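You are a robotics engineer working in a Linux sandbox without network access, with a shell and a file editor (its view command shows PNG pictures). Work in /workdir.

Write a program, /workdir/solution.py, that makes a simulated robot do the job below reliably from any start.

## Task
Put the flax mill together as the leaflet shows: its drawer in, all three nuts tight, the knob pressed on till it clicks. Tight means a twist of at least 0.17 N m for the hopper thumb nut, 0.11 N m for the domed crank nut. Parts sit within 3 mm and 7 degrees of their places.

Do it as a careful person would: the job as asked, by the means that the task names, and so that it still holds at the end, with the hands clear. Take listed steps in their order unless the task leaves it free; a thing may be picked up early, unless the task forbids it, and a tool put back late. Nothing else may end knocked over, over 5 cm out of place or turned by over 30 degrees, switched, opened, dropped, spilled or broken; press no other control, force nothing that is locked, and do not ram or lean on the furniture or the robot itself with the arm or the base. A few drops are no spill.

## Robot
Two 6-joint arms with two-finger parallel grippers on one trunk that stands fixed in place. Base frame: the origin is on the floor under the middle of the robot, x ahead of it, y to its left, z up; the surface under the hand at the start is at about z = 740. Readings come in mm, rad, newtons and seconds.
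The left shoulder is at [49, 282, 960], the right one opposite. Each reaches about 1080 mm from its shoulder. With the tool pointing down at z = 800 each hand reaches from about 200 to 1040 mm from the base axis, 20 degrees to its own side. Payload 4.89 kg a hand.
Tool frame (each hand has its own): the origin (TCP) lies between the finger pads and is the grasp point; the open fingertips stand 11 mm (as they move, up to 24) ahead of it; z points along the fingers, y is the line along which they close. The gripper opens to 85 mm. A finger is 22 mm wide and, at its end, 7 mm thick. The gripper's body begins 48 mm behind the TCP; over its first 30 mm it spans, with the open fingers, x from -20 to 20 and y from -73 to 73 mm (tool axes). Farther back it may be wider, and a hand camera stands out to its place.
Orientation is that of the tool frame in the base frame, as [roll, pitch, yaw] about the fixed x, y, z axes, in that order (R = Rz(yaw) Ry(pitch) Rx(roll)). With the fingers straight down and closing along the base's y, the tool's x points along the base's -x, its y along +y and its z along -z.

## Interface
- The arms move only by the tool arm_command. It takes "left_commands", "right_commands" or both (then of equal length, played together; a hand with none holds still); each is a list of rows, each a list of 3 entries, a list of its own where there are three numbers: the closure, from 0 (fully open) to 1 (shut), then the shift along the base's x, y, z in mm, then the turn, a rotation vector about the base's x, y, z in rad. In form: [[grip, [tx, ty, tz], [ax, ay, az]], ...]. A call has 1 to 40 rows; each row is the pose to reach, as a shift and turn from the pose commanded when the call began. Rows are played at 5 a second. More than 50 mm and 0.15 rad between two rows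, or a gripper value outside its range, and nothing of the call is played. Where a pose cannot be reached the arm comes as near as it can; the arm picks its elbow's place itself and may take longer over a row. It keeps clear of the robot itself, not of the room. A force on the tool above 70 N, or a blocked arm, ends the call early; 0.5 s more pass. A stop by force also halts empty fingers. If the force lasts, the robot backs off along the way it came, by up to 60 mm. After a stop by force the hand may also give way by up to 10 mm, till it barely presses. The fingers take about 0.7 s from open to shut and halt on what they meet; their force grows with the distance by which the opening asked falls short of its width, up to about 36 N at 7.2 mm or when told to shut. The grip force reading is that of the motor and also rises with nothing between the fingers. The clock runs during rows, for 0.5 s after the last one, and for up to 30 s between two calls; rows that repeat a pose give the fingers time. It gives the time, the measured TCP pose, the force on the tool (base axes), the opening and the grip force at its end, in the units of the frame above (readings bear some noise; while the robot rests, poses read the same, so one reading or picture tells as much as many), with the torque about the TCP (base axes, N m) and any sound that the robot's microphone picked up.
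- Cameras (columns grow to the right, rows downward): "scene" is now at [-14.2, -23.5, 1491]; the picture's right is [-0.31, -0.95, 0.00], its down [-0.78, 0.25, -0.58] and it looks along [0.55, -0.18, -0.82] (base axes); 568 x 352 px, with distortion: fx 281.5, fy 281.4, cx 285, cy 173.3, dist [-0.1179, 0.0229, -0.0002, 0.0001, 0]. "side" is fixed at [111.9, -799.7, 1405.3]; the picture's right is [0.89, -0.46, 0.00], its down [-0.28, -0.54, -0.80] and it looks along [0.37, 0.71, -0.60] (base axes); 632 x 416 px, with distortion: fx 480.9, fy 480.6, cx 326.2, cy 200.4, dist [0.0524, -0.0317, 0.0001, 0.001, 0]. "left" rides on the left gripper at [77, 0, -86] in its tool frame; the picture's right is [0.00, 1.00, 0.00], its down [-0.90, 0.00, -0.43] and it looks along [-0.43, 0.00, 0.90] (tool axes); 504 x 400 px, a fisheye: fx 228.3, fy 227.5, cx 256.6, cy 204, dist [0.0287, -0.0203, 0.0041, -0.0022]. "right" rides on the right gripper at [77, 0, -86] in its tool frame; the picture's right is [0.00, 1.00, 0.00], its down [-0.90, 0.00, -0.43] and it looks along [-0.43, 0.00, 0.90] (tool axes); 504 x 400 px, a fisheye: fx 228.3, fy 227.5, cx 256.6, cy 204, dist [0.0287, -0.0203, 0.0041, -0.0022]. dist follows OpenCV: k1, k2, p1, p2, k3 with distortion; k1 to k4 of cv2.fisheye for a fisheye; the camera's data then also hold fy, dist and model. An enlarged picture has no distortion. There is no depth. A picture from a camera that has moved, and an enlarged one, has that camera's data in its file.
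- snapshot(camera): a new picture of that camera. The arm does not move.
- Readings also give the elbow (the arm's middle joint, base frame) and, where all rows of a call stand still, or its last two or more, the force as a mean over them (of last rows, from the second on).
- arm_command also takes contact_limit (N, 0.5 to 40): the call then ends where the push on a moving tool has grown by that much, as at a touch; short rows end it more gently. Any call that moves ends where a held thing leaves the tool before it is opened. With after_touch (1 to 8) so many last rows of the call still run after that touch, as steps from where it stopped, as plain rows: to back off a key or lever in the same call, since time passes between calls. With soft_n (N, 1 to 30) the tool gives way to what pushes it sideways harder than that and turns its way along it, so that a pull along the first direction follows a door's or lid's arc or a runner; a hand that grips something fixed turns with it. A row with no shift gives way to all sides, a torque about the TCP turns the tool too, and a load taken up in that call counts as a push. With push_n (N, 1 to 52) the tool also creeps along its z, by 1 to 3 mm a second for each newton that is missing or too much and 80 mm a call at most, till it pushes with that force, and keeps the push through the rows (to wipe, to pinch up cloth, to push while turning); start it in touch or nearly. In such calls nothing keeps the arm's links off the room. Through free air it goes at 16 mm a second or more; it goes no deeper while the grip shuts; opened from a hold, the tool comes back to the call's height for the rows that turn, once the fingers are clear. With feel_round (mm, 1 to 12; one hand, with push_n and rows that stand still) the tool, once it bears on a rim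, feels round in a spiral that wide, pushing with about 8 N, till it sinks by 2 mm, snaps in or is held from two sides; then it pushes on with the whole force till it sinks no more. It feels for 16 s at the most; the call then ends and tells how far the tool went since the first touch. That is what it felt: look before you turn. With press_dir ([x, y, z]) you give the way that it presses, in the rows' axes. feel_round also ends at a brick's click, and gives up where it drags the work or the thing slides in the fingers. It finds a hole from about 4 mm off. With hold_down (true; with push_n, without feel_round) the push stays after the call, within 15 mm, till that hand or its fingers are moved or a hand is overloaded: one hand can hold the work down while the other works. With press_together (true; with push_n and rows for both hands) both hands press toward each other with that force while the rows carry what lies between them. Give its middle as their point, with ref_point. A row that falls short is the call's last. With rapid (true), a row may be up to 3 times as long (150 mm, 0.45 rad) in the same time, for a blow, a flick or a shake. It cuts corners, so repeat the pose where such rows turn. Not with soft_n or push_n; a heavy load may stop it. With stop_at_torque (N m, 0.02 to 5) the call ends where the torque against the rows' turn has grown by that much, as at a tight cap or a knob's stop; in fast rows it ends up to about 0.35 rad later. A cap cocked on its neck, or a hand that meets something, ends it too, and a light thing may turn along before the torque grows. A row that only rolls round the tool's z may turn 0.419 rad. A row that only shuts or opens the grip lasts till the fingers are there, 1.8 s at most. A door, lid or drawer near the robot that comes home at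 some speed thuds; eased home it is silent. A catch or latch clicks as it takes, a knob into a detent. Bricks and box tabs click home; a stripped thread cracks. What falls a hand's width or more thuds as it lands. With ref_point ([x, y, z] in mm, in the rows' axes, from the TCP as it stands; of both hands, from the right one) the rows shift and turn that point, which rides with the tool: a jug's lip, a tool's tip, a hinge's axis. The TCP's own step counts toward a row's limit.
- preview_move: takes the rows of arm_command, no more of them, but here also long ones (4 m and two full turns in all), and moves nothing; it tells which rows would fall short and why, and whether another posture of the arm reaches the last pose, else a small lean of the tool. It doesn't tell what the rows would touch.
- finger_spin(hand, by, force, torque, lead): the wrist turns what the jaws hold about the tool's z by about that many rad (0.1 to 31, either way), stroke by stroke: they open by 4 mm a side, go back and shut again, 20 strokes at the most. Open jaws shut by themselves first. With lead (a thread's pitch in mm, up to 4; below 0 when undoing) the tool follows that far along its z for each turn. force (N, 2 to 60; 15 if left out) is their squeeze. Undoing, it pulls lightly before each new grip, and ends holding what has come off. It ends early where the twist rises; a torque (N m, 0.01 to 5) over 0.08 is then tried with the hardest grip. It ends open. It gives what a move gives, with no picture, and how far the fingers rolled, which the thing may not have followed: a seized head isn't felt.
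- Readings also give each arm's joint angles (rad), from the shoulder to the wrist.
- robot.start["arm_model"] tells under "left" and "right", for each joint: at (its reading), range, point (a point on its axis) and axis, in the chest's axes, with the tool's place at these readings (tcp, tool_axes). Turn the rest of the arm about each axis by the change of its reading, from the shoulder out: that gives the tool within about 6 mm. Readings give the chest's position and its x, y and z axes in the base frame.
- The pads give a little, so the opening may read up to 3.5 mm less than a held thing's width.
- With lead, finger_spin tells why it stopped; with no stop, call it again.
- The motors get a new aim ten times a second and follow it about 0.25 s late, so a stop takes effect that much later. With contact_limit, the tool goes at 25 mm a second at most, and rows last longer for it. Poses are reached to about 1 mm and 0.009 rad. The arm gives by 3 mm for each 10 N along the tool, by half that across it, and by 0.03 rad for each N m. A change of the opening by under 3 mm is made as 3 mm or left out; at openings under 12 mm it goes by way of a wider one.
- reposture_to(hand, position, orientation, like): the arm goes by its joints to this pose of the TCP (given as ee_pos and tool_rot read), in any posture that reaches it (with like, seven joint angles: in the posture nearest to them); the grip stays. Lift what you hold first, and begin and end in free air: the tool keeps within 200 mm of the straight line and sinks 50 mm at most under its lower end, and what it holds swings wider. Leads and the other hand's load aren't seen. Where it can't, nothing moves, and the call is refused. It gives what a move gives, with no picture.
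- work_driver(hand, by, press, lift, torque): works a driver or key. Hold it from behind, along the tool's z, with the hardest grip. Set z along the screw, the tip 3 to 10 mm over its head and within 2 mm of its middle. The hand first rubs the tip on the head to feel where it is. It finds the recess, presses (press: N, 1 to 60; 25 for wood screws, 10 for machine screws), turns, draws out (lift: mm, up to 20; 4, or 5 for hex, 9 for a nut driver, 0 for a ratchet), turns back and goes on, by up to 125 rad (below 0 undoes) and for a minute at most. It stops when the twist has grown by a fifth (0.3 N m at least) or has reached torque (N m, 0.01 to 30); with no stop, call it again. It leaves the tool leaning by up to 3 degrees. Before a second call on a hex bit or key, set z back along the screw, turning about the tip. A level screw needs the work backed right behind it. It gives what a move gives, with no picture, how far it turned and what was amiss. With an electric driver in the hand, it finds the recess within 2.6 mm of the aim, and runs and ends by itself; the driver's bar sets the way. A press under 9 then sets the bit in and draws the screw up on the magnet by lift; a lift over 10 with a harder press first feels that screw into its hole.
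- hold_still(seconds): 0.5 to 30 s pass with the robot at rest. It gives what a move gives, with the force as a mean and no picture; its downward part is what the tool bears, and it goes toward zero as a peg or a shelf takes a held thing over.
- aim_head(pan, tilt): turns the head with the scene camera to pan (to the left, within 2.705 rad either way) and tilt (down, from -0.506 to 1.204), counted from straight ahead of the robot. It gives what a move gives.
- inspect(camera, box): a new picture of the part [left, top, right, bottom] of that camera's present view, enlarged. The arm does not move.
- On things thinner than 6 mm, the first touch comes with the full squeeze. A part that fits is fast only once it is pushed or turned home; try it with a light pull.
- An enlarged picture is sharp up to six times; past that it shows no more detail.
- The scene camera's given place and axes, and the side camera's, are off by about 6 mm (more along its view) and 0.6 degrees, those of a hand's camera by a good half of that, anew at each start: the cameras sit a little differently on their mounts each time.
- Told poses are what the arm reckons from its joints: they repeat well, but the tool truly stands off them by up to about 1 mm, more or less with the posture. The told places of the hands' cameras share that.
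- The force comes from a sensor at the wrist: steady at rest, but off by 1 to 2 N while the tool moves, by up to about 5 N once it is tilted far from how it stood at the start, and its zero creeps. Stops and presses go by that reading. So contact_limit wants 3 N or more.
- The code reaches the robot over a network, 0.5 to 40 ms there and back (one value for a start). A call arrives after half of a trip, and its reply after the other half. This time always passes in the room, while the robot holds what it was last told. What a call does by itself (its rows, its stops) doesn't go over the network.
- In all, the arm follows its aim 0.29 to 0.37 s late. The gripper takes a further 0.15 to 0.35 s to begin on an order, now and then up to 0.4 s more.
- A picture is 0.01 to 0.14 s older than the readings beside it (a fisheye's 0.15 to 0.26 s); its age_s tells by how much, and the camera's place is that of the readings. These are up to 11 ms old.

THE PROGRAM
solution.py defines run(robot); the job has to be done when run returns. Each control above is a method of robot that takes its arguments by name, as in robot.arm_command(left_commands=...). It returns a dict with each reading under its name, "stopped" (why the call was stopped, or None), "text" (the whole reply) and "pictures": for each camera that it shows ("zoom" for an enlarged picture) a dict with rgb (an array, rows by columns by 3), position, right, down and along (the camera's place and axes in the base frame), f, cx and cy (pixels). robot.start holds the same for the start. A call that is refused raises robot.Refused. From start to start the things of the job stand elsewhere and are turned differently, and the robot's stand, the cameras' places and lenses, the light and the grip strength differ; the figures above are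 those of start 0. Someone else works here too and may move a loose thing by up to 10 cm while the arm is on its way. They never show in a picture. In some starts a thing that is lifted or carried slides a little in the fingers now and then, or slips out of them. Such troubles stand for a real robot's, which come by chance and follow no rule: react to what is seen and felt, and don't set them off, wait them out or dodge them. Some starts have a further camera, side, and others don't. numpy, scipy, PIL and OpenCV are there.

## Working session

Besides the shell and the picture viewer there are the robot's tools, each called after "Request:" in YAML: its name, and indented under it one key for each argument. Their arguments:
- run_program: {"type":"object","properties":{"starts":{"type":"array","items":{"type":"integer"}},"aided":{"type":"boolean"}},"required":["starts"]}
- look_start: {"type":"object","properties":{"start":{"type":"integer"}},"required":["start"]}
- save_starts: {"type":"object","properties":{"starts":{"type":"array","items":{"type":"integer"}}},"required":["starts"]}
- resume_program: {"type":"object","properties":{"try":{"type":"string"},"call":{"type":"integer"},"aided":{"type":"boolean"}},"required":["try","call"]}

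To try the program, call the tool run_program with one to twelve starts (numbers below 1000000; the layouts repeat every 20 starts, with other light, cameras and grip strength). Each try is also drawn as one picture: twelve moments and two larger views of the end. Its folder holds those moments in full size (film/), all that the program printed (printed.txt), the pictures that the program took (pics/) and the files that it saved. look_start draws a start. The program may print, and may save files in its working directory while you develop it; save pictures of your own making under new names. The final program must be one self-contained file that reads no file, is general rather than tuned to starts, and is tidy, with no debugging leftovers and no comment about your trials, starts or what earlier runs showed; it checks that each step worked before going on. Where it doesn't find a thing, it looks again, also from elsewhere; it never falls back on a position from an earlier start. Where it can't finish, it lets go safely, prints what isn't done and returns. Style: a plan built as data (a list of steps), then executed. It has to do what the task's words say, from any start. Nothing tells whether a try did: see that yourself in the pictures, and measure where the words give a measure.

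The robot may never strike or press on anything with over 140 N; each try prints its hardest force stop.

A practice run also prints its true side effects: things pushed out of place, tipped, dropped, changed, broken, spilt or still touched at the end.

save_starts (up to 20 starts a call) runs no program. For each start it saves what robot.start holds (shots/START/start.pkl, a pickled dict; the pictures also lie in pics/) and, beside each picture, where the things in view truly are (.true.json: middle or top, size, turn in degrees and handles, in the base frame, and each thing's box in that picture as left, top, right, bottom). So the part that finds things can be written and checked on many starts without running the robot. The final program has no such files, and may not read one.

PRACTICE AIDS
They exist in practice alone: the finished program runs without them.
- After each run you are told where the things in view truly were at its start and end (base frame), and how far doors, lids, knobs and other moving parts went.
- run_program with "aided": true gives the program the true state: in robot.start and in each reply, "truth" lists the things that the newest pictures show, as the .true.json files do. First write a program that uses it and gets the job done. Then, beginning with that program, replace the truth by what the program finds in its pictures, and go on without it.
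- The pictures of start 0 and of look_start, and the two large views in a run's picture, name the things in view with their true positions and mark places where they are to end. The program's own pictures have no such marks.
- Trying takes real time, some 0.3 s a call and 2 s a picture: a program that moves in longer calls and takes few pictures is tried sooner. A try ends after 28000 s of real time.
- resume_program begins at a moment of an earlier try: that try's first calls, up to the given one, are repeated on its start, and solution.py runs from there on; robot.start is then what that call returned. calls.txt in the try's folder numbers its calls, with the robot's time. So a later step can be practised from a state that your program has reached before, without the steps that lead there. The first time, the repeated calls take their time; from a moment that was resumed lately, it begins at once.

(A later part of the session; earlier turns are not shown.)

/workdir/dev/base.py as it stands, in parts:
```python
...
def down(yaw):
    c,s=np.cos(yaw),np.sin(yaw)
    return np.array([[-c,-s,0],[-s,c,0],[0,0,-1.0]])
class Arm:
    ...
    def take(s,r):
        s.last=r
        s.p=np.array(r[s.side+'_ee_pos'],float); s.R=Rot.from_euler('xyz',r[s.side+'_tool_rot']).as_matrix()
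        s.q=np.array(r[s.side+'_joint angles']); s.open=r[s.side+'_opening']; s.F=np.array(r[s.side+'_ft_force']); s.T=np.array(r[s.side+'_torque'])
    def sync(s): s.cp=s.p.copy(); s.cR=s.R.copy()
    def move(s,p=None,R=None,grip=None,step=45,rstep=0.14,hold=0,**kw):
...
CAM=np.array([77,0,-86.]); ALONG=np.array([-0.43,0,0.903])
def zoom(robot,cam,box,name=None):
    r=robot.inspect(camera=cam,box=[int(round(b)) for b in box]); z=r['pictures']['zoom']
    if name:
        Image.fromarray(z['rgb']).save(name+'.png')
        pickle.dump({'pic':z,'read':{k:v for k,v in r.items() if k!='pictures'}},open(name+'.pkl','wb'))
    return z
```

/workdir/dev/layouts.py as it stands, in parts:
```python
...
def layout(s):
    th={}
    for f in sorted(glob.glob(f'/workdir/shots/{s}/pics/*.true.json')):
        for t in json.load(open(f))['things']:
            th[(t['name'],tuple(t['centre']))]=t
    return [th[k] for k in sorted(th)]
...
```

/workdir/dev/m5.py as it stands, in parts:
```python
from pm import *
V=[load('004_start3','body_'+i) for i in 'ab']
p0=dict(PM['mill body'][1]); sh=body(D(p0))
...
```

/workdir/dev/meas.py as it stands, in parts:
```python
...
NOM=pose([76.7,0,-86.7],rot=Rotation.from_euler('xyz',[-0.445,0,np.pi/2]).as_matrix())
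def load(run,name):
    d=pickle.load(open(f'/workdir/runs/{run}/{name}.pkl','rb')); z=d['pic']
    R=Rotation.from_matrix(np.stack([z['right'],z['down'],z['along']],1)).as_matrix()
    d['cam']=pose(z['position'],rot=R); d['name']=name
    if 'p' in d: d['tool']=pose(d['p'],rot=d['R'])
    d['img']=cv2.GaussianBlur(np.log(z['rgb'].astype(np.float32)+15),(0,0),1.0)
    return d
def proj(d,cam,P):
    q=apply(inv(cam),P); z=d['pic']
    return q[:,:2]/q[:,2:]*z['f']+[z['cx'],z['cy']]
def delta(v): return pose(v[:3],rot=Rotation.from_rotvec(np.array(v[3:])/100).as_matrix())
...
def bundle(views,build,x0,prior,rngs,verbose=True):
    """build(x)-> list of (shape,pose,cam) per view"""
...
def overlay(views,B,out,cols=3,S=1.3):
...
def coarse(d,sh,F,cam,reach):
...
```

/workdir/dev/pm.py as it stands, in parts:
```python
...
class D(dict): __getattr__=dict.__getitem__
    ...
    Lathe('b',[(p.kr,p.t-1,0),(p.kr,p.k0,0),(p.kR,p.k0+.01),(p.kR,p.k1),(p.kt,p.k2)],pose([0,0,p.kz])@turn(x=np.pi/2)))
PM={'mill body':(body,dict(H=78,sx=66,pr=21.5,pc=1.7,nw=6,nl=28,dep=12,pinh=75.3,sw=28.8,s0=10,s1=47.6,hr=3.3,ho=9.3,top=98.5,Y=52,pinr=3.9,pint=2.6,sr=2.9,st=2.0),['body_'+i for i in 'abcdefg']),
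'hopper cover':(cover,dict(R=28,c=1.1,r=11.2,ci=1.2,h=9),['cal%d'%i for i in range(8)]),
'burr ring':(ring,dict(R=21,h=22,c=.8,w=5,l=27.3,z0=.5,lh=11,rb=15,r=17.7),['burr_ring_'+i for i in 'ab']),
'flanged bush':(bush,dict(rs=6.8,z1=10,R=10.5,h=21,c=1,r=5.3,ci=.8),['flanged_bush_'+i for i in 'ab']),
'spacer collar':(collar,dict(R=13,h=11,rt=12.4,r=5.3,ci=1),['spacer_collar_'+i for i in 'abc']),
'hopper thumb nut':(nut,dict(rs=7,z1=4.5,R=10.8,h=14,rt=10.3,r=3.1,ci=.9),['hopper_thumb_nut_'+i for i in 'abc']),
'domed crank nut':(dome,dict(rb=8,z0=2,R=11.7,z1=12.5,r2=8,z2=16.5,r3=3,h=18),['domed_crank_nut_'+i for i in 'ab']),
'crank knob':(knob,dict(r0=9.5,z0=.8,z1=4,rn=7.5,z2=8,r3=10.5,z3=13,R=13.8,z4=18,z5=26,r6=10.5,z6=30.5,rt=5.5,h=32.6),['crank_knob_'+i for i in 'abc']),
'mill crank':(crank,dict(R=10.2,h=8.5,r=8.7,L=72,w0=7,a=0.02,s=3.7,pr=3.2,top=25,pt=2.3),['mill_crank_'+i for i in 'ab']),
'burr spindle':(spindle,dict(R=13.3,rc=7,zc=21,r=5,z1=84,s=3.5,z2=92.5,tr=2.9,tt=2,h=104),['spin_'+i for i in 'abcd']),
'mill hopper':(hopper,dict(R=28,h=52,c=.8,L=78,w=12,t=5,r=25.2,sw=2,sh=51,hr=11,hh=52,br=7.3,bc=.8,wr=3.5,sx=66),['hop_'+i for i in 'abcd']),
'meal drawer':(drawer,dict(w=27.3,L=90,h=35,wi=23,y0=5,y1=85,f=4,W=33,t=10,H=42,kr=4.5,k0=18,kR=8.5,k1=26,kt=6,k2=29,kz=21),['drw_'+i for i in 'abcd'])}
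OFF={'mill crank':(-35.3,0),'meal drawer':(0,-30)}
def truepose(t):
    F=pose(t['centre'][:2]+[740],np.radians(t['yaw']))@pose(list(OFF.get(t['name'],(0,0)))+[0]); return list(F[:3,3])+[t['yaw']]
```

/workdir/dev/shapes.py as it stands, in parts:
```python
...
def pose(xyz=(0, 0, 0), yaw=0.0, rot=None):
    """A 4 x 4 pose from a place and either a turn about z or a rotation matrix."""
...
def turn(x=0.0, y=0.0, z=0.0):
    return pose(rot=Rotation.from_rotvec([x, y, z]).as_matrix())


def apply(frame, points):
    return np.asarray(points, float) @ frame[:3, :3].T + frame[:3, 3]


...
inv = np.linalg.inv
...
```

```bash
cd /workdir/dev; cat > m6.py <<'E'
from pm import *
T={t['name']:t for t in layout(3)}; T['hopper thumb nut']=[t for t in layout(3) if t['centre'][:2]==[679,-178]][0]
M=[-2.2,1.5,-5,.3,0.1,0.3]
ANCH={'mill body':['sx','H'],'hopper cover':['R','h'],'burr ring':['R','h'],'flanged bush':['R','h'],'spacer collar':['rt','h'],'hopper thumb nut':['rt','h'],'domed crank nut':['R','h'],'crank knob':['R','h'],'mill crank':['L','top'],'burr spindle':['r','h'],'mill hopper':['R','h'],'meal drawer':['L','H']}
out={}
for name in PM:
    fn,p0,vs=PM[name]; V=[load('004_start3',v) for v in vs]; keys=list(p0); n=len(keys)
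    f=lru_cache(80)(lambda t:fn(D(zip(keys,t))))
    tp=truepose(T[name]); F0=pose(tp[:3],np.radians(tp[3]+0.4)); base=[d['tool']@NOM@delta(M) for d in V]
    x=list(p0.values())+[0]+[0]*(3*len(V))
    def build(x): return [(f(tuple(x[:n])),F0@turn(z=x[n]/57.3),b@pose(x[n+1+3*i:n+4+3*i])) for i,b in enumerate(base)]
    for rep in range(2):
        for i,(d,b) in enumerate(zip(V,base)):
            c=[(coarse(d,f(tuple(x[:n])),build(x)[0][1],b@pose([0,0,z]),4),z) for z in np.arange(-4,12.1,1.5)]
            s,z=max(c,key=lambda k:k[0][2]); x[n+1+3*i:n+4+3*i]=[s[0],s[1],z]
        x,s=bundle(V,build,x,[1e-4 if k in ANCH[name] else 0.25 for k in keys]+[1]+[4]*(3*len(V)),[1.2,1,.8,.6,.5,.4,.3] if rep==0 else [.6,.4,.3],False)
    print(name,{k:round(float(v),2) for k,v in zip(keys,x[:n])},x[n]); print(x[n+1:].reshape(-1,3).T,flush=True)
    out[name]=dict(x=x,keys=keys,B=[(B[1],B[2]) for B in build(x)],tool=[d['tool'] for d in V],cam=[d['cam'] for d in V],s=s[n+1:].reshape(-1,3),h=T[name]['size'][2])
    overlay(V,build(x),'/workdir/pics/o_%s.png'%name.replace(' ','_'),4,1)
pickle.dump(out,open('m6.pkl','wb'))
E
time python3 m6.py
```

```text
mill body {'H': 78.0, 'sx': 66.0, 'pr': 22.32, 'pc': 1.26, 'nw': 6.03, 'nl': 28.14, 'dep': 11.83, 'pinh': 75.12, 'sw': 29.1, 's0': 10.05, 's1': 47.86, 'hr': 3.32, 'ho': 9.4, 'top': 98.2, 'Y': 51.85, 'pinr': 3.96, 'pint': 2.62, 'sr': 2.8, 'st': 1.9} 0.12272277011546512
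[[-0.733 -0.599 -0.646 -0.235 -1.348 -0.956 -0.689]
 [ 1.418  1.118  0.05   1.333 -0.031  0.168 -0.064]
 [ 1.247  2.043  2.129  7.853 -0.056 -0.477  1.14 ]]
hopper cover {'R': 28.0, 'c': 1.17, 'r': 11.21, 'ci': 1.2, 'h': 9.0} 0.00016744428473342487
[[-0.526 -0.051  0.565  0.244  0.337  0.324  0.089 -0.354]
 [ 1.28   0.858  1.41   1.456  1.4    2.611  2.063  0.861]
 [ 5.151  4.257  5.193  5.766  5.406  3.429  5.219 10.019]]
burr ring {'R': 21.0, 'h': 22.0, 'c': 0.96, 'w': 4.55, 'l': 26.18, 'z0': 0.5, 'lh': 11.09, 'rb': 15.0, 'r': 17.58} 0.20032046062458309
[[0.233 0.066]
 [0.253 1.016]
 [5.53  6.198]]
flanged bush {'rs': 6.4, 'z1': 9.84, 'R': 10.5, 'h': 21.0, 'c': 0.75, 'r': 5.11, 'ci': 0.76} -3.253810141410988e-05
[[-0.278 -0.311]
 [ 0.51   2.017]
 [ 5.65   6.013]]
spacer collar {'R': 12.48, 'h': 11.0, 'rt': 12.4, 'r': 5.29, 'ci': 0.82} 2.5617891949759236e-05
[[ 0.198 -0.007  0.31 ]
 [ 0.264  0.45   2.038]
 [ 2.12   1.946  6.664]]
hopper thumb nut {'rs': 6.89, 'z1': 5.22, 'R': 10.35, 'h': 14.0, 'rt': 10.3, 'r': 3.2, 'ci': 0.8} -1.2901921634770516e-05
[[-0.902 -0.657 -0.698]
 [ 0.574  1.196  1.276]
 [ 4.652  5.169  7.311]]
domed crank nut {'rb': 8.0, 'z0': 1.85, 'R': 11.7, 'z1': 12.64, 'r2': 8.0, 'z2': 16.5, 'r3': 3.0, 'h': 18.0} 6.012984609845618e-06
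[[-0.007  0.072]
 [ 1.082  0.755]
 [-4.959 -3.619]]
crank knob {'r0': 9.74, 'z0': 1.4, 'z1': 3.9, 'rn': 7.56, 'z2': 7.97, 'r3': 10.61, 'z3': 12.93, 'R': 13.8, 'z4': 17.28, 'z5': 25.99, 'r6': 11.05, 'z6': 30.82, 'rt': 5.5, 'h': 32.6} 8.444813673285202e-06
[[-0.37  -0.54  -0.102]
 [ 0.483  2.13   2.978]
 [-2.626 -0.76  -0.009]]
mill crank {'R': 10.13, 'h': 8.52, 'r': 9.21, 'L': 72.0, 'w0': 7.25, 'a': 0.03, 's': 3.78, 'pr': 3.19, 'top': 25.0, 'pt': 2.35} -0.5050088032890773
[[2.78  1.813]
 [0.706 1.558]
 [8.875 1.612]]
burr spindle {'R': 13.95, 'rc': 7.65, 'zc': 21.37, 'r': 5.0, 'z1': 83.97, 's': 3.23, 'z2': 92.76, 'tr': 2.96, 'tt': 2.02, 'h': 104.0} -0.00807556234933815
[[-0.298 -0.32  -0.734 -0.417]
 [ 1.47   1.852  1.25   1.44 ]
 [-1.229 -5.505 -1.523 -0.402]]
mill hopper {'R': 28.0, 'h': 52.0, 'c': 0.92, 'L': 77.65, 'w': 12.47, 't': 5.03, 'r': 25.66, 'sw': 1.95, 'sh': 50.79, 'hr': 11.16, 'hh': 51.9, 'br': 7.18, 'bc': 1.01, 'wr': 3.49, 'sx': 65.9} -0.4361020698630058
[[-0.001  0.437 -0.725 -0.606]
 [-0.134  0.654  0.494  0.965]
 [ 2.086  4.332 -1.882  4.352]]
meal drawer {'w': 27.14, 'L': 90.0, 'h': 35.27, 'wi': 23.36, 'y0': 4.98, 'y1': 85.03, 'f': 4.01, 'W': 32.69, 't': 9.82, 'H': 42.0, 'kr': 4.55, 'k0': 17.91, 'kR': 8.55, 'k1': 25.82, 'kt': 5.96, 'k2': 28.95, 'kz': 20.92} -0.5899652802409199
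[[-2.25  -1.29  -1.279 -1.311]
 [-0.151  0.511  0.518  1.672]
 [ 4.838  2.621  2.18   2.735]]
real	0m49.889s
user	0m49.303s
sys	0m5.110s
```

```bash
cd /workdir/dev; cat > m7.py <<'E'
from pm import *
from scipy.optimize import least_squares
O=pickle.load(open('m6.pkl','rb'))
use=['mill body','hopper cover','burr ring','flanged bush','spacer collar','hopper thumb nut','crank knob']
for mode in ('tool','cam'):
    data=[]
    for n in use:
        o=O[n]; h=o['h'] if n!='mill body' else 78
        if n=='crank knob': h=22
        for i,((F,cam),tool,tc) in enumerate(zip(o['B'],o['tool'],o['cam'])):
            if n=='mill body' and i in(3,5): continue
            data.append((use.index(n),tool@NOM if mode=='tool' else tc,apply(inv(cam)@F,[0,0,h]),h,apply(F,[0,0,h])))
    def res(y,raw=False):
        r=[]
        for k,b,c,h,p in data:
            q=y[6+4*k:10+4*k]; e=apply(inv(b@delta(y[:6])),p+q[:3])-c*(1+q[3]/100)
            r+=list(e if raw else e/[.2,.2,.5 if use[k]!='crank knob' else 3])
        if raw: return np.array(r).reshape(-1,3)
        return np.r_[r,y[:3]/5,y[3:6]/1,(y[8::4]-y[8::4].mean())/0.4,y[8::4].mean()/.7]
    r=least_squares(res,np.zeros(6+4*len(use)),loss='soft_l1'); print(mode,r.cost,r.x[:6]); print(r.x[6:].reshape(-1,4)); print(res(r.x,True).T.round(2), res(r.x,True).std(0))
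E
python3 m7.py
```

```text
tool 31.6034522180988 [-2.431  2.409 -5.644  0.271  0.101  1.241]
[[-0.149  0.492  1.362  0.295]
 [ 0.362  0.486 -1.056  3.591]
 [ 0.657 -0.286 -0.745  4.608]
 [ 0.165  0.221 -1.511  4.925]
 [ 0.661 -0.278 -1.043  2.562]
 [ 0.095  0.655 -0.438  3.444]
 [ 0.22   0.353 -2.301  0.801]]
[[-0.06  0.08  0.04 -0.16  0.09  0.08 -0.09  0.12 -0.05  0.02  0.21 -0.17  0.06  0.07 -0.08  0.01 -0.01  0.07 -0.1  -0.18 -0.19  0.08  0.07 -0.03 -0.17  0.27]
 [ 0.27 -0.01 -0.05 -0.03  0.04  0.16 -0.04  0.09 -0.16 -0.24  0.17  0.08 -0.13  0.02 -0.06 -0.12  0.16  0.01 -0.64  0.11 -0.03  0.12 -0.13 -0.09  0.08  0.05]
 [-0.22  0.87  1.21 -1.13  0.19 -0.15 -0.94 -0.19  0.2  -0.11 -0.36  0.43  0.35 -0.4   0.41 -0.05  0.03 -0.47 -0.52  1.29  0.09  0.65 -0.39 -1.06  0.58 -0.13]] [0.119 0.171 0.606]
cam 33.74710941364003 [-2.773  2.751 -6.907  0.17   0.13   1.218]
[[ 0.437  0.851  2.52   0.506]
 [ 0.907  1.209  0.073  3.712]
 [ 1.292  0.172  0.019  5.154]
 [ 0.833  0.707 -0.551  5.208]
 [ 1.181 -0.182  0.197  2.775]
 [ 0.556  0.762  0.348  3.63 ]
 [ 0.931  0.92  -1.278  1.095]]
[[ 0.21 -0.06  0.08 -0.06  0.02 -0.02 -0.02  0.34 -0.08  0.02  0.06 -0.12 -0.23  0.02 -0.02  0.17 -0.17  0.03 -0.15  0.09  0.02  0.01 -0.03  0.02 -0.32  0.24]
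 [ 0.34 -0.02 -0.08  0.14 -0.26  0.03  0.25  0.13 -0.17 -0.2  -0.14  0.39 -0.25 -0.05  0.01 -0.11  0.13  0.25 -0.12 -0.03 -0.04  0.13 -0.09  0.   -0.08  0.18]
 [-0.29  0.78  1.3  -0.87  0.13 -0.27 -0.71  0.04 -0.12 -0.07 -0.26  0.4   0.79 -0.67  0.63 -0.11  0.09 -0.48 -0.45  1.2   0.12  0.69 -0.45 -1.16  0.62 -0.04]] [0.139 0.171 0.614]
```

```bash
cd /workdir/dev; python3 - <<'E'
s=open('m6.py').read()
s=s.replace("M=[-2.2,1.5,-5,.3,0.1,0.3]","""M=[-2.43,2.41,-5.64,.27,0.1,1.0]
O=pickle.load(open('m6.pkl','rb'))
for n in O: PM[n][1].update(zip(O[n]['keys'],O[n]['x']))
PM['hopper cover'][1].update(R=29,c=1.2,r=11.6,ci=1.2)
PM['burr ring'][1].update(R=21.85,c=1,r=18.3,w=4.75,l=27.3,lh=11.3)
PM['flanged bush'][1].update(R=10.95,c=.8,r=5.3,ci=.8,rs=6.7,z1=9.6)
PM['spacer collar'][1].update(R=12.9,rt=12.65,r=5.4,ci=.8)
PM['hopper thumb nut'][1].update(R=10.9,rt=10.6,r=3.3,ci=.8)
PM['domed crank nut'][1].update(R=11.7)
PM['mill crank'][1].update(L=72,R=10.4,r=9,s=3.8)
PM['mill hopper'][1].update(R=29,c=1,r=26.3,hr=11.4,br=7.3,sx=66,L=78,w=12.7,wr=3.5)
PM['meal drawer'][1].update(w=27.8,W=33.4,wi=23.8,L=91,y1=86,H=42.5)
PM['burr spindle'][1].update(s=3.4)
""").replace("out={}","out={}\nANCH={k:v[1:] for k,v in ANCH.items()}").replace("F0=pose(tp[:3],","F0=pose(np.array(tp[:3])+[0.3,0.3,-0.8 if name!='mill body' else 1],").replace("np.arange(-4,12.1,1.5)","np.arange(-1,1.1,1)").replace("[4]*(3*len(V))","[4,4,.3]*len(V)").replace("dump(out,open('m6.pkl'","dump(out,open('m8.pkl'")
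open('m8.py','w').write(s)
E
python3 m8.py; cd ../pics; python3 -c "
import cv2,numpy as np
ims=[cv2.imread('o_%s.png'%n)[:504] for n in ['mill_hopper','meal_drawer','burr_spindle']]
a=cv2.imread('o_mill_crank.png')[:,:1008]; b=cv2.imread('o_domed_crank_nut.png')[:,:1008]
cv2.imwrite('o.png',np.vstack(ims+[np.hstack([a,b])]))"
```

```text
mill body {'H': 78.0, 'sx': 66.13, 'pr': 22.6, 'pc': 1.11, 'nw': 6.06, 'nl': 28.29, 'dep': 11.97, 'pinh': 75.04, 'sw': 29.26, 's0': 10.19, 's1': 47.91, 'hr': 3.34, 'ho': 9.46, 'top': 97.13, 'Y': 52.16, 'pinr': 3.98, 'pint': 2.63, 'sr': 2.92, 'st': 2.01} -0.33256855022954074
[[-0.267 -0.103 -0.444  0.284 -0.525 -0.095 -0.421]
 [ 0.748  0.45  -0.067 -0.331 -0.063  0.201 -0.125]
 [-0.767  0.87   0.986  0.924 -0.015 -0.947  0.921]]
hopper cover {'R': 28.99, 'c': 1.21, 'r': 11.61, 'ci': 1.25, 'h': 9.0} 0.00018750732910766994
[[-0.106 -0.097  0.297  0.126  0.192  0.326 -0.026 -0.066]
 [ 0.215 -0.112  0.121  0.043 -0.037  0.392  0.296 -0.154]
 [-0.243 -1.132 -0.325  0.105 -0.172 -0.572  0.263  0.101]]
burr ring {'R': 21.89, 'h': 22.0, 'c': 0.98, 'w': 4.43, 'l': 27.29, 'z0': 0.48, 'lh': 11.16, 'rb': 15.0, 'r': 18.34} -0.8815241940921364
[[ 0.667  0.487]
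 [-0.354 -0.358]
 [ 0.173  0.839]]
flanged bush {'rs': 6.75, 'z1': 9.63, 'R': 10.9, 'h': 21.0, 'c': 0.76, 'r': 5.32, 'ci': 0.79} -2.312633648660421e-05
[[0.076 0.043]
 [0.005 0.742]
 [0.861 1.118]]
spacer collar {'R': 12.74, 'h': 11.0, 'rt': 12.7, 'r': 5.42, 'ci': 0.84} -1.0964003566982322e-05
[[ 0.674  0.472  0.423]
 [-0.367 -0.793  0.443]
 [-0.24  -0.828  1.053]]
hopper thumb nut {'rs': 6.92, 'z1': 4.98, 'R': 10.73, 'h': 14.0, 'rt': 10.67, 'r': 3.32, 'ci': 0.83} -6.928255715597328e-06
[[-0.582 -0.33  -0.333]
 [ 0.077 -0.024 -0.407]
 [ 0.139  0.885 -0.004]]
domed crank nut {'rb': 8.0, 'z0': 1.81, 'R': 11.59, 'z1': 12.64, 'r2': 8.0, 'z2': 16.5, 'r3': 3.0, 'h': 18.0} 4.433286893597327e-05
[[ 0.457  0.479]
 [ 0.457 -0.42 ]
 [-1.139 -0.86 ]]
crank knob {'r0': 9.87, 'z0': 1.71, 'z1': 3.8, 'rn': 7.68, 'z2': 7.88, 'r3': 10.51, 'z3': 12.99, 'R': 13.78, 'z4': 17.24, 'z5': 25.97, 'r6': 11.11, 'z6': 30.67, 'rt': 5.5, 'h': 32.6} 4.178373293751304e-05
[[-0.084 -0.245  0.184]
 [-0.086  0.979  1.645]
 [-0.989  1.011  0.981]]
mill crank {'R': 11.52, 'h': 8.54, 'r': 9.69, 'L': 71.76, 'w0': 7.33, 'a': 0.02, 's': 3.83, 'pr': 3.42, 'top': 25.0, 'pt': 2.42} -1.2348080814863474
[[0.885 1.374]
 [0.602 0.714]
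 [0.906 0.953]]
burr spindle {'R': 13.88, 'rc': 7.74, 'zc': 21.85, 'r': 4.99, 'z1': 83.93, 's': 3.21, 'z2': 93.09, 'tr': 3.17, 'tt': 2.1, 'h': 104.0} 0.033501893924879844
[[-0.25  -0.231 -0.771 -0.369]
 [ 0.148  1.228  0.028  0.387]
 [-1.01   0.031  0.026  0.003]]
mill hopper {'R': 28.91, 'h': 52.0, 'c': 0.96, 'L': 77.77, 'w': 12.81, 't': 5.15, 'r': 26.5, 'sw': 2.03, 'sh': 50.83, 'hr': 11.52, 'hh': 52.09, 'br': 7.39, 'bc': 1.04, 'wr': 3.75, 'sx': 65.93} -0.7596304000918419
[[-0.297 -0.117 -0.331 -0.644]
 [-0.598 -0.45  -0.336 -0.085]
 [ 0.816  0.747 -0.004  0.386]]
meal drawer {'w': 27.74, 'L': 91.72, 'h': 35.56, 'wi': 23.9, 'y0': 4.38, 'y1': 85.89, 'f': 3.91, 'W': 33.37, 't': 9.06, 'H': 42.5, 'kr': 4.56, 'k0': 18.4, 'kR': 8.78, 'k1': 25.58, 'kt': 5.96, 'k2': 28.94, 'kz': 21.06} -0.945945112199688
[[-2.535 -2.002 -1.538 -1.957]
 [-1.156 -0.935 -1.173  0.412]
 [ 1.047  1.036 -1.051  1.008]]
```

View /workdir/pics/o.png

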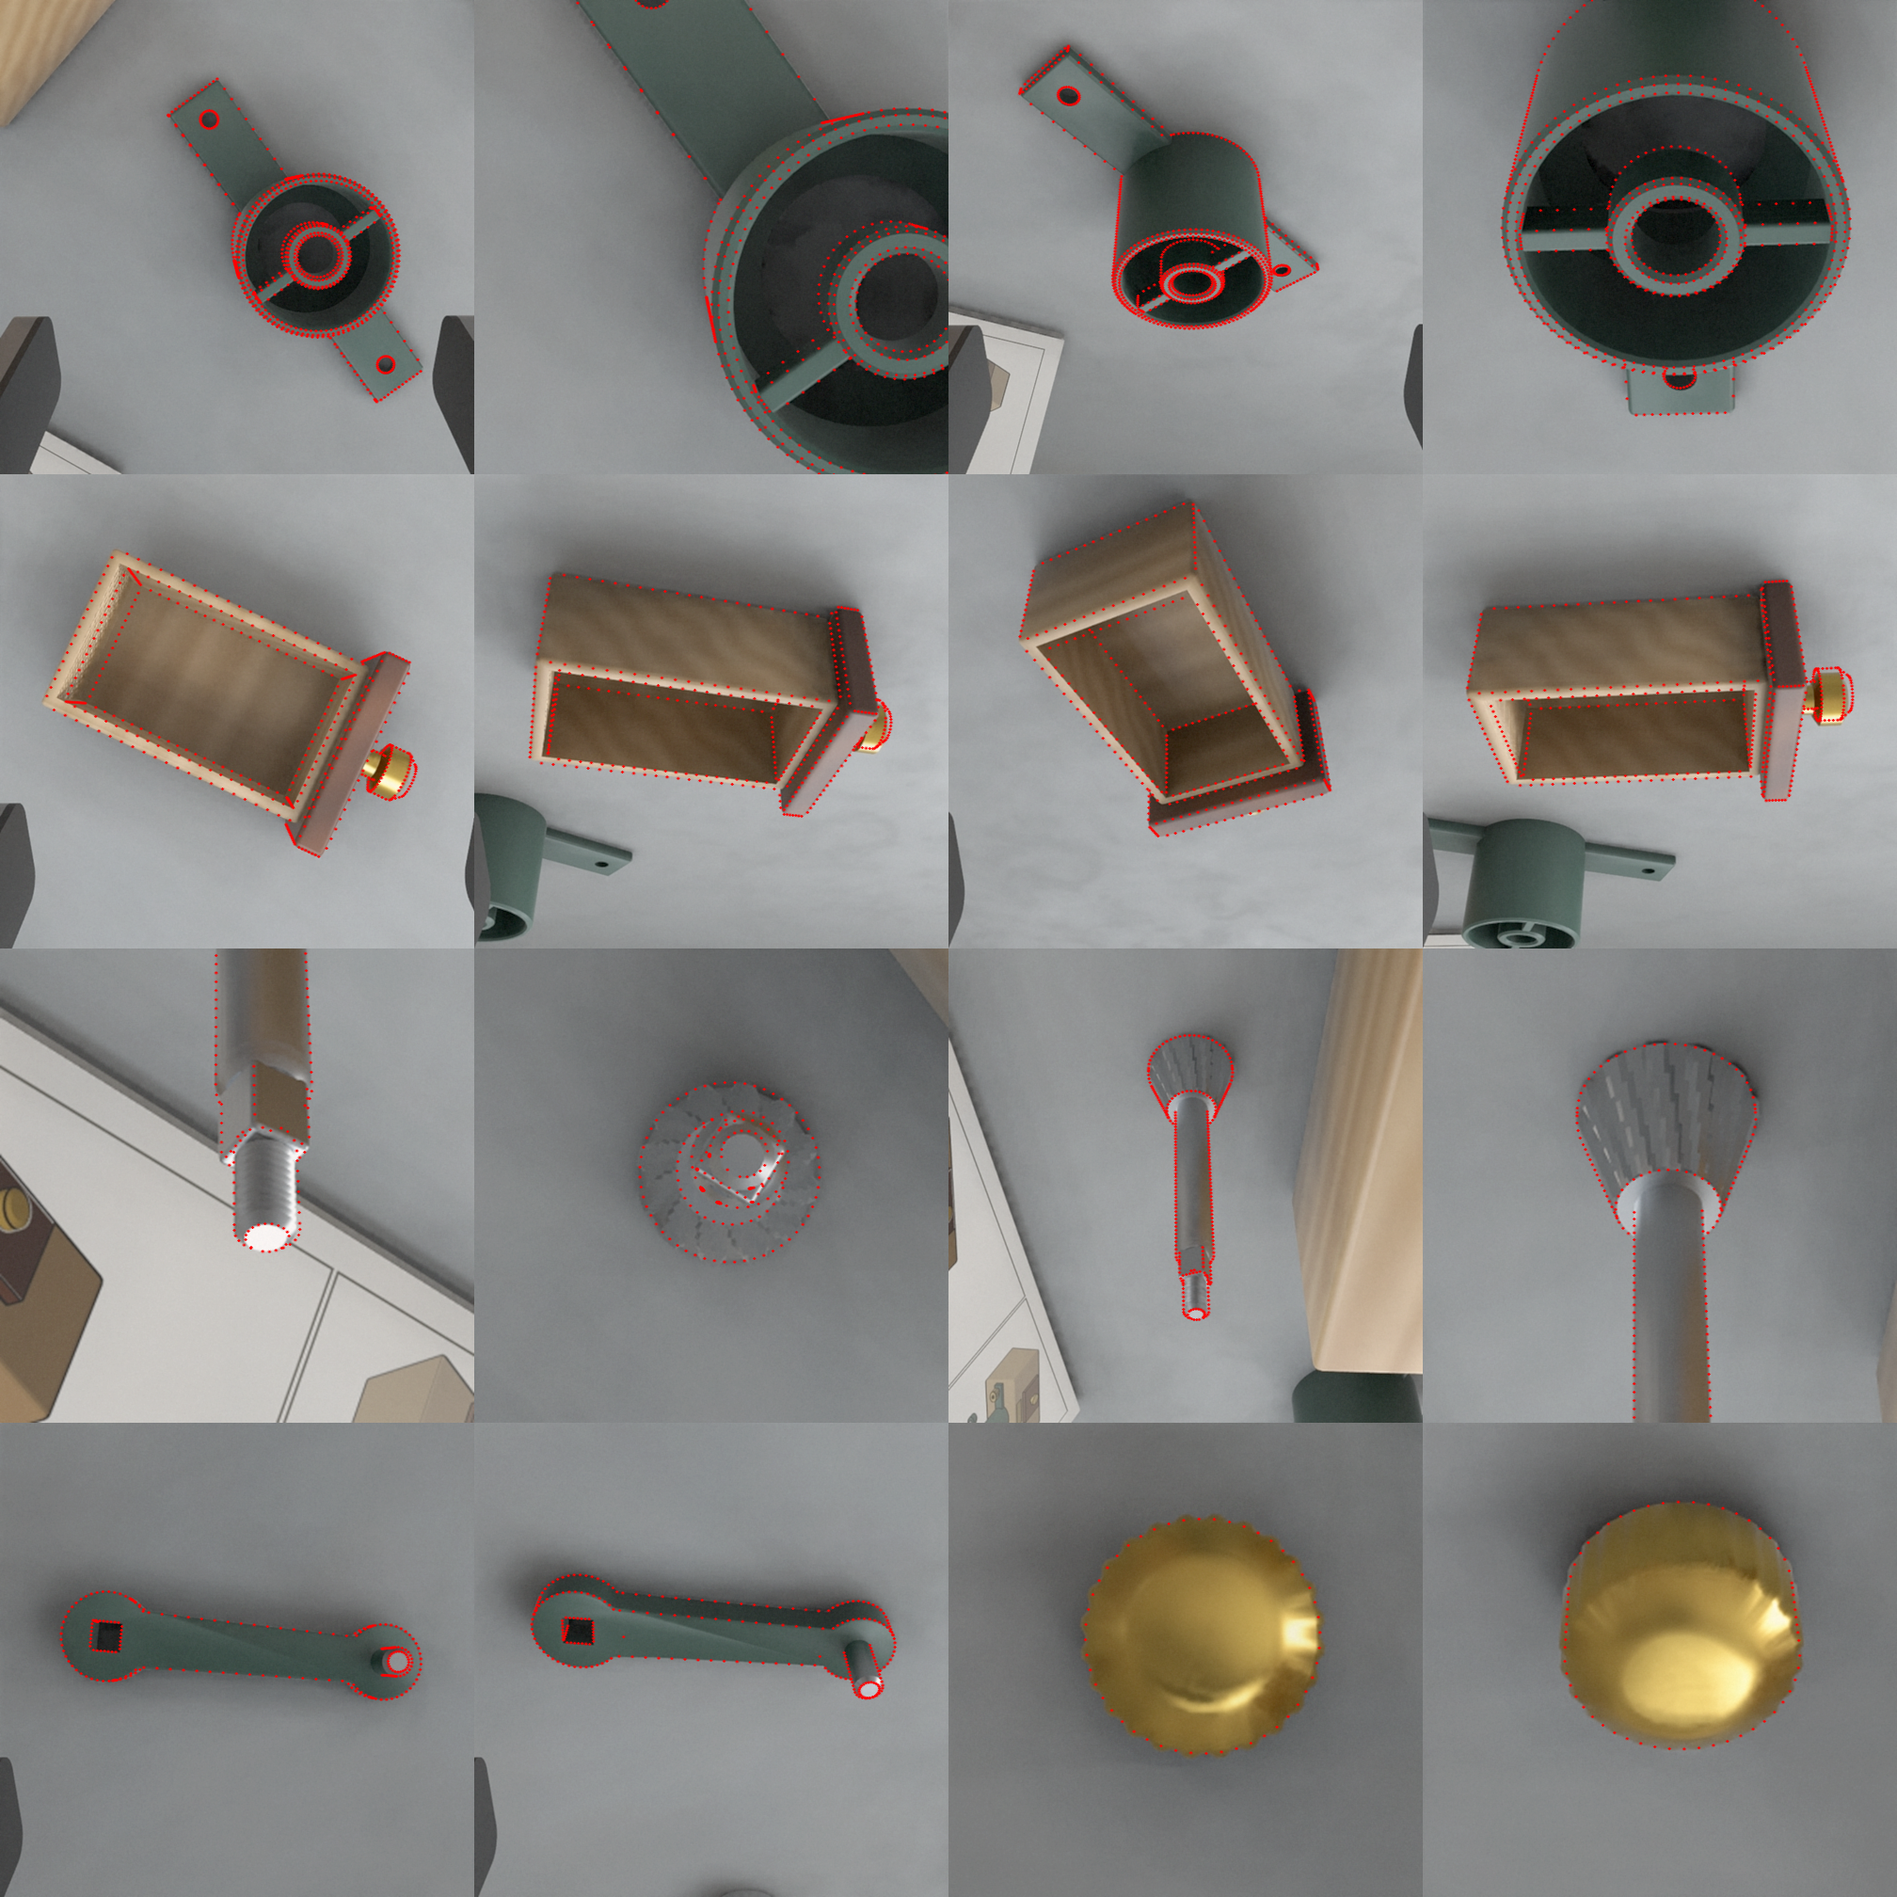

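```bash
cd /workdir; cat > dev/e3.py <<'E'
np.set_printoptions(precision=2,suppress=True,linewidth=150)
def extra(r): return [l for l in r['text'].split('\n') if not l.startswith(('left_','right_','chest','head','clock','left j','right j'))]
def run(robot):
    L,R=Arm(robot,'left'),Arm(robot,'right')
    def err(A,p,Rm,tag):
        print(tag,'t=%.1f'%A.last['clock'],A.p-p,Rot.from_matrix(A.R@Rm.T).as_rotvec()*1000,A.F,A.last['stopped'],extra(A.last))
    P=np.array([480,-470,830.]); Rm=down(0)
    R.move(P,Rm); err(R,P,Rm,'arrive')
    robot.hold_still(seconds=0.5); R.take(robot.hold_still(seconds=0.5)); err(R,P,Rm,'rest')
    for i in range(3):
        R.sync(); R.move(P,Rm); err(R,P,Rm,'corr')
    for d in ([0,0,-10],[0,0,-10],[0,0,-10],[0,0,10],[.3,0,0],[.3,0,0],[.3,0,0],[-.3,0,0],[-.3,0,0],[-.3,0,0],[0,.3,0],[0,.3,0],[0,-.3,0],[0,-.3,0],[0,0,-10]):
        P=P+d; R.move(R.cp+d); err(R,P,Rm,str(d))
    for g in (0,0.25,0.5,0.7,0.85,1.0):
        R.move([480,-470,772],Rm,grip=g,hold=4)
        r=R.move([480,-470,745],contact_limit=4); print('touch',g,R.open,R.p,R.F,r['stopped'],r['clock'],extra(r))
        r=robot.hold_still(seconds=0.5); R.take(r); print('   ',R.p,r['right_mean force'])
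    R.move([480,-470,900],grip=0)
    r=robot.preview_move(right_commands=[[0,[0,0,0],[0,0,3.0]],[0,[-200,300,0],[0,0,3.0]]]); print(r['text'],r.keys())
    r=robot.preview_move(right_commands=[[0,[0,0,0],[0,0,1.0]]]); print(r['text'],r.keys())
    R.move([480,-200,950]); R.move([480,-200,950],down(0.0))
    r=robot.finger_spin(hand='right',by=3,force=15,lead=1); R.take(r); print(r['text'])
    R.sync(); R.move([480,-200,950],down(0))
    # gripper seen by the other hand, looking level
    for yaw,g in ((0,0),(np.pi/2,0),(np.pi/2,0.7)):
        R.move([480,-200,950],down(yaw),grip=g,hold=4)
        Rm=down(-np.pi/2)@Rot.from_euler('y',-0.9).as_matrix(); al=Rm@ALONG
        p=np.array([480,-200,1030])-al*380-Rm@CAM
        L.move(p,Rm); print(L.p,p)
        z=zoom(robot,'left',[256.6-100,204-80,256.6+100,204+80],'grip_%.1f_%.1f'%(yaw,g))
        pickle.dump({'pic':z,'p':L.p,'R':L.R,'op':R.p,'oR':R.R,'open':R.open},open('grip_%.1f_%.1f.pkl'%(yaw,g),'wb'))
E
cat dev/base.py dev/e3.py > solution.py
```

```text
(no output)
```

Request:
run_program:
  starts: [3]

```text
start 3: the program ran to its end; ended at 68 s after 55 calls; force stops 0; side effects: none; picture: runs/005_start3/film.png
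truly, at the start (base frame, mm): mill body middle [584.0, -66.0, 789.0], turned -98.0 degrees; burr ring middle [377.0, -25.0, 751.0], turned -154.0 degrees; burr spindle middle [679.0, -52.0, 792.0], turned 14.0 degrees; mill hopper middle [616.0, 140.0, 766.0], turned -110.0 degrees; flanged bush middle [504.0, -216.0, 751.0], turned 20.0 degrees; hopper cover middle [388.0, -147.0, 744.0], turned -82.0 degrees; spacer collar middle [513.0, -338.0, 745.0], turned 176.0 degrees; mill crank middle [381.0, -348.0, 752.0], turned 85.0 degrees; meal drawer middle [460.0, 212.0, 761.0], turned -176.0 degrees; hopper thumb nut middle [679.0, -178.0, 747.0], turned 75.0 degrees; hopper thumb nut middle [623.0, -258.0, 747.0], turned 70.0 degrees; domed crank nut middle [545.0, -233.0, 749.0], turned 1.0 degrees; crank knob middle [596.0, -311.0, 756.0], turned 165.0 degrees; leaflet middle [850.0, -72.0, 873.0], turned -87.0 degrees
truly, at the end (base frame, mm): mill body middle [584.0, -66.0, 789.0], turned -98.0 degrees; burr ring middle [377.0, -25.0, 751.0], turned -154.0 degrees; burr spindle middle [679.0, -52.0, 792.0], turned 14.0 degrees; mill hopper middle [616.0, 140.0, 766.0], turned -110.0 degrees; flanged bush middle [504.0, -216.0, 751.0], turned 20.0 degrees; hopper cover middle [388.0, -147.0, 744.0], turned -82.0 degrees; spacer collar middle [513.0, -338.0, 745.0], turned 176.0 degrees; mill crank middle [381.0, -348.0, 752.0], turned 85.0 degrees; meal drawer middle [460.0, 212.0, 761.0], turned -176.0 degrees; hopper thumb nut middle [679.0, -178.0, 747.0], turned 75.0 degrees; hopper thumb nut middle [623.0, -258.0, 747.0], turned 70.0 degrees; domed crank nut middle [545.0, -233.0, 749.0], turned 1.0 degrees; crank knob middle [596.0, -311.0,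 756.0], turned 165.0 degrees; leaflet middle [850.0, -72.0, 873.0], turned -87.0 degrees
anded pose now lies on the row's line, as far along as the tool got 36.3 ["stopped in row 1 (right hand): the force on the tool changed by as much as was asked; the commanded pose now lies on the row's line, as far along as the tool got"]
    [ 480.3 -469.5  763.9] [-0.11, -0.05, 0.61]
touch 0.85 13.3 [ 479.9 -470.2  764.5] [0.1 0.  0. ] stopped in row 1 (right hand): the force on the tool changed by as much as was asked; the commanded pose now lies on the row's line, as far along as the tool got 40.4 ["stopped in row 1 (right hand): the force on the tool changed by as much as was asked; the commanded pose now lies on the row's line, as far along as the tool got"]
    [ 479.8 -470.1  764.5] [0.18, -0.08, 0.27]
touch 1.0 0.0 [ 479.5 -470.1  763.9] [ 0.  -0.4  0.3] stopped in row 1 (right hand): the force on the tool changed by as much as was asked; the commanded pose now lies on the row's line, as far along as the tool got 44.5 ["stopped in row 1 (right hand): the force on the tool changed by as much as was asked; the commanded pose now lies on the row's line, as far along as the tool got"]
    [ 479.5 -470.   763.9] [0.13, -0.3, 0.84]
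right hand would fall short: row 1, 2 (row 1: joint 6 at its end (1 is at the shoulder); short by 1.0 mm and 0.384 rad; another posture of the arm reaches the last pose) dict_keys(['stopped', 'text', 'right hand would fall short', 'pictures'])
every row is in reach dict_keys(['stopped', 'text', 'every row is in reach', 'pictures'])
clock: 52.9
left_ee_pos: [556.9, 61.3, 1029.3]
left_tool_rot: [3.142, 0.0, -3.142]
left_ft_force: [-0.1, 0.3, -0.3]
left_mean force: [0.08, 0.21, -0.32]
left_torque: [-0.05, -0.03, 0.01]
left_opening: 85.0
left_grasp_force: 0.1
left_joint angles: [0.405, 0.283, 0.0, 1.538, 1.819, 1.571, 0.405]
left_elbow: [165.9, 366.9, 1367.9]
right_ee_pos: [479.7, -199.5, 949.7]
right_tool_rot: [3.138, 0.002, -3.139]
right_ft_force: [0.4, -0.5, -0.1]
right_mean force: [0.59, -0.3, -0.35]
right_torque: [0.07, 0.03, -0.01]
right_opening: 0.0
right_grasp_force: 36.4
right_joint angles: [0.195, 0.031, 0.0, 2.056, 2.089, 1.567, 0.194]
right_elbow: [71.0, -411.0, 1385.0]
chest position: [0.0, -0.1, 960.0]
chest axes: [[1.0, 0.0, 0.0], [0.0, 1.0, 0.0], [0.0, 0.0, 1.0]]
head pan, tilt: [-0.112, 0.941]
fingers rolled: 0.0
strokes: 0
stopped: the jaws are shut, and hold nothing
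[ 480.1   55.2 1122.2] [ 480.     55.13 1122.16]
[ 480.1   55.1 1122.3] [ 480.     55.13 1122.16]
[ 480.1   55.1 1122.3] [ 480.     55.13 1122.16]
```

```bash
cd /workdir; cat runs/005*/printed.txt
```

```text
arrive t=2.1 [-0.4  0.3  0.3] [ 0.59 -0.   -0.59] [ 0.5 -0.1 -0.4] None []
rest t=4.2 [-0.2  0.4  0.3] [ 0.59 -0.   -0.59] [0.6 0.  0.1] None []
corr t=5.1 [ 0.4 -0.8 -0.6] [ 0.59 -0.   -0.59] [-0.1  0.2 -0.1] None []
corr t=6.0 [-0.2  0.5  0.7] [ 0.59 -0.   -0.59] [-0.1 -0.3 -0.5] None []
corr t=6.8 [-0.3  0.2 -0.7] [ 0.59 -0.   -0.59] [ 0.1 -0.3 -0.2] None []
[0, 0, -10] t=7.7 [-0.1  0.4 -0.1] [ 0.59 -0.   -0.59] [ 0.2 -0.1  0.4] None []
[0, 0, -10] t=8.6 [ 0.2  0.2 -0.5] [ 0.59 -0.   -0.59] [ 0.7 -0.3  0.2] None []
[0, 0, -10] t=9.5 [ 0.2  0.1 -0.3] [ 0.59 -0.   -0.59] [ 0.2  0.  -0.3] None []
[0, 0, 10] t=10.4 [-0.3  0.4 -0.6] [ 0.59 -0.   -0.59] [ 0.2 -0.3 -0.3] None []
[0.3, 0, 0] t=11.3 [-0.4  0.3 -0.6] [ 0.59 -0.   -0.59] [ 0.2  0.4 -0.2] None []
[0.3, 0, 0] t=12.2 [ 0.3  0.1 -0.6] [ 0.59 -0.   -0.59] [ 0.5 -0.1 -0.6] None []
[0.3, 0, 0] t=13.1 [-0.   0.1 -0.6] [ 0.59 -0.   -0.59] [ 0.4  0.2 -0.5] None []
[-0.3, 0, 0] t=14.0 [ 0.3  0.1 -0.6] [ 0.59 -0.   -0.59] [ 0.3  0.3 -0.3] None []
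[-0.3, 0, 0] t=14.9 [ 0.6  0.1 -0.6] [ 0.59 -0.   -0.59] [ 0.3  0.2 -0.4] None []
[-0.3, 0, 0] t=15.8 [ 0.1  0.1 -0.6] [ 0.59 -0.   -0.59] [ 0.5  0.3 -0.3] None []
[0, 0.3, 0] t=16.7 [ 0.1 -0.2 -0.6] [ 0.59 -0.   -0.59] [0.9 0.3 0. ] None []
[0, 0.3, 0] t=17.6 [ 0.1 -0.5 -0.6] [ 0.59 -0.   -0.59] [ 0.6  0.3 -0.2] None []
[0, -0.3, 0] t=18.4 [ 0.1 -0.2 -0.6] [ 0.59 -0.   -0.59] [ 0.6  0.3 -0.2] None []
[0, -0.3, 0] t=19.3 [ 0.1  0.1 -0.6] [ 0.59 -0.   -0.59] [ 0.7  0.3 -0.5] None []
[0, 0, -10] t=20.2 [0.1 0.1 0. ] [ 0.59 -0.   -0.59] [ 0.4 -0.1  0.5] None []
touch 0 85.0 [ 480.5 -470.   751.1] [ 0.7 -0.3  0.7] stopped in row 1 (right hand): the force on the tool changed by as much as was asked; the commanded pose now lies on the row's line, as far along as the tool got 23.8 ["stopped in row 1 (right hand): the force on the tool changed by as much as was asked; the commanded pose now lies on the row's line, as far along as the tool got"]
    [ 480.3 -470.   751.1] [0.21, -0.13, 0.31]
touch 0.25 64.0 [ 479.2 -469.7  757.9] [0.6 0.3 0.5] stopped in row 1 (right hand): the force on the tool changed by as much as was asked; the commanded pose now lies on the row's line, as far along as the tool got 28.0 ["stopped in row 1 (right hand): the force on the tool changed by as much as was asked; the commanded pose now lies on the row's line, as far along as the tool got"]
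    [ 479.2 -469.7  757.8] [0.79, 0.09, 0.93]
touch 0.5 42.0 [ 480.5 -470.8  762.2] [ 0.9 -0.4  0.7] stopped in row 1 (right hand): the force on the tool changed by as much as was asked; the commanded pose now lies on the row's line, as far along as the tool got 32.1 ["stopped in row 1 (right hand): the force on the tool changed by as much as was asked; the commanded pose now lies on the row's line, as far along as the tool got"]
    [ 480.4 -470.7  762.2] [0.43, -0.69, 0.45]
touch 0.7 25.2 [ 480.3 -469.6  763.9] [0.3 0.2 0.8] stopped in row 1 (right hand): the force on the tool changed by as much as was asked; the commanded pose now lies on the row's line, as far along as the tool got 36.3 ["stopped in row 1 (right hand): the force on the tool changed by as much as was asked; the commanded pose now lies on the row's line, as far along as the tool got"]
    [ 480.3 -469.5  763.9] [-0.11, -0.05, 0.61]
touch 0.85 13.3 [ 479.9 -470.2  764.5] [0.1 0.  0. ] stopped in row 1 (right hand): the force on the tool changed by as much as was asked; the commanded pose now lies on the row's line, as far along as the tool got 40.4 ["stopped in row 1 (right hand): the force on the tool changed by as much as was asked; the commanded pose now lies on the row's line, as far along as the tool got"]
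    [ 479.8 -470.1  764.5] [0.18, -0.08, 0.27]
touch 1.0 0.0 [ 479.5 -470.1  763.9] [ 0.  -0.4  0.3] stopped in row 1 (right hand): the force on the tool changed by as much as was asked; the commanded pose now lies on the row's line, as far along as the tool got 44.5 ["stopped in row 1 (right hand): the force on the tool changed by as much as was asked; the commanded pose now lies on the row's line, as far along as the tool got"]
    [ 479.5 -470.   763.9] [0.13, -0.3, 0.84]
right hand would fall short: row 1, 2 (row 1: joint 6 at its end (1 is at the shoulder); short by 1.0 mm and 0.384 rad; another posture of the arm reaches the last pose) dict_keys(['stopped', 'text', 'right hand would fall short', 'pictures'])
every row is in reach dict_keys(['stopped', 'text', 'every row is in reach', 'pictures'])
clock: 52.9
left_ee_pos: [556.9, 61.3, 1029.3]
left_tool_rot: [3.142, 0.0, -3.142]
left_ft_force: [-0.1, 0.3, -0.3]
left_mean force: [0.08, 0.21, -0.32]
left_torque: [-0.05, -0.03, 0.01]
left_opening: 85.0
left_grasp_force: 0.1
left_joint angles: [0.405, 0.283, 0.0, 1.538, 1.819, 1.571, 0.405]
left_elbow: [165.9, 366.9, 1367.9]
right_ee_pos: [479.7, -199.5, 949.7]
right_tool_rot: [3.138, 0.002, -3.139]
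right_ft_force: [0.4, -0.5, -0.1]
right_mean force: [0.59, -0.3, -0.35]
right_torque: [0.07, 0.03, -0.01]
right_opening: 0.0
right_grasp_force: 36.4
right_joint angles: [0.195, 0.031, 0.0, 2.056, 2.089, 1.567, 0.194]
right_elbow: [71.0, -411.0, 1385.0]
chest position: [0.0, -0.1, 960.0]
chest axes: [[1.0, 0.0, 0.0], [0.0, 1.0, 0.0], [0.0, 0.0, 1.0]]
head pan, tilt: [-0.112, 0.941]
fingers rolled: 0.0
strokes: 0
stopped: the jaws are shut, and hold nothing
[ 480.1   55.2 1122.2] [ 480.     55.13 1122.16]
[ 480.1   55.1 1122.3] [ 480.     55.13 1122.16]
[ 480.1   55.1 1122.3] [ 480.     55.13 1122.16]
```

```bash
cd /workdir/dev; cat > m9.py <<'E'
from meas import *
ims=[]
for n in ('grip_0.0_0.0','grip_1.6_0.0','grip_1.6_0.7'):
    d=load('005_start3',n); O=pose(d['op'],rot=d['oR']); cam=d['tool']@NOM
    # orthographic-like view of the plane through the tool axis
    ax=0 if n.startswith('grip_0') else 1
    a,z=np.meshgrid(np.arange(-130,130,0.4),np.arange(-200,40,0.4))
    P=np.zeros(a.shape+(3,)); P[...,ax]=a; P[...,2]=z
    uv=proj(d,cam,apply(O,P.reshape(-1,3))).reshape(a.shape+(2,)).astype(np.float32)
    im=cv2.remap((255*(d['pic']['rgb'][...,::-1]/255.)**0.55).astype(np.uint8),uv[...,0],uv[...,1],cv2.INTER_CUBIC)
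    for k in range(-120,121,20):
        x=int((k+130)/0.4); cv2.line(im,(x,0),(x,600),(0,0,255) if k==0 else (0,200,255),1); cv2.putText(im,str(k),(x+2,12),0,0.4,(255,0,0))
    for k in range(-180,41,20):
        y=int((k+200)/0.4); cv2.line(im,(0,y),(650,y),(0,0,255) if k==0 else (0,200,255),1); cv2.putText(im,str(k),(2,y-2),0,0.4,(255,0,0))
    ims.append(im); print(d['open'],apply(inv(O),cam[:3,3]))
cv2.imwrite('../pics/o.png',np.hstack(ims))
E
python3 m9.py
```

```text
85.0 [   0.211  370.481 -167.31 ]
85.0 [-370.779    0.338 -166.182]
25.9 [-370.779    0.338 -166.182]
```

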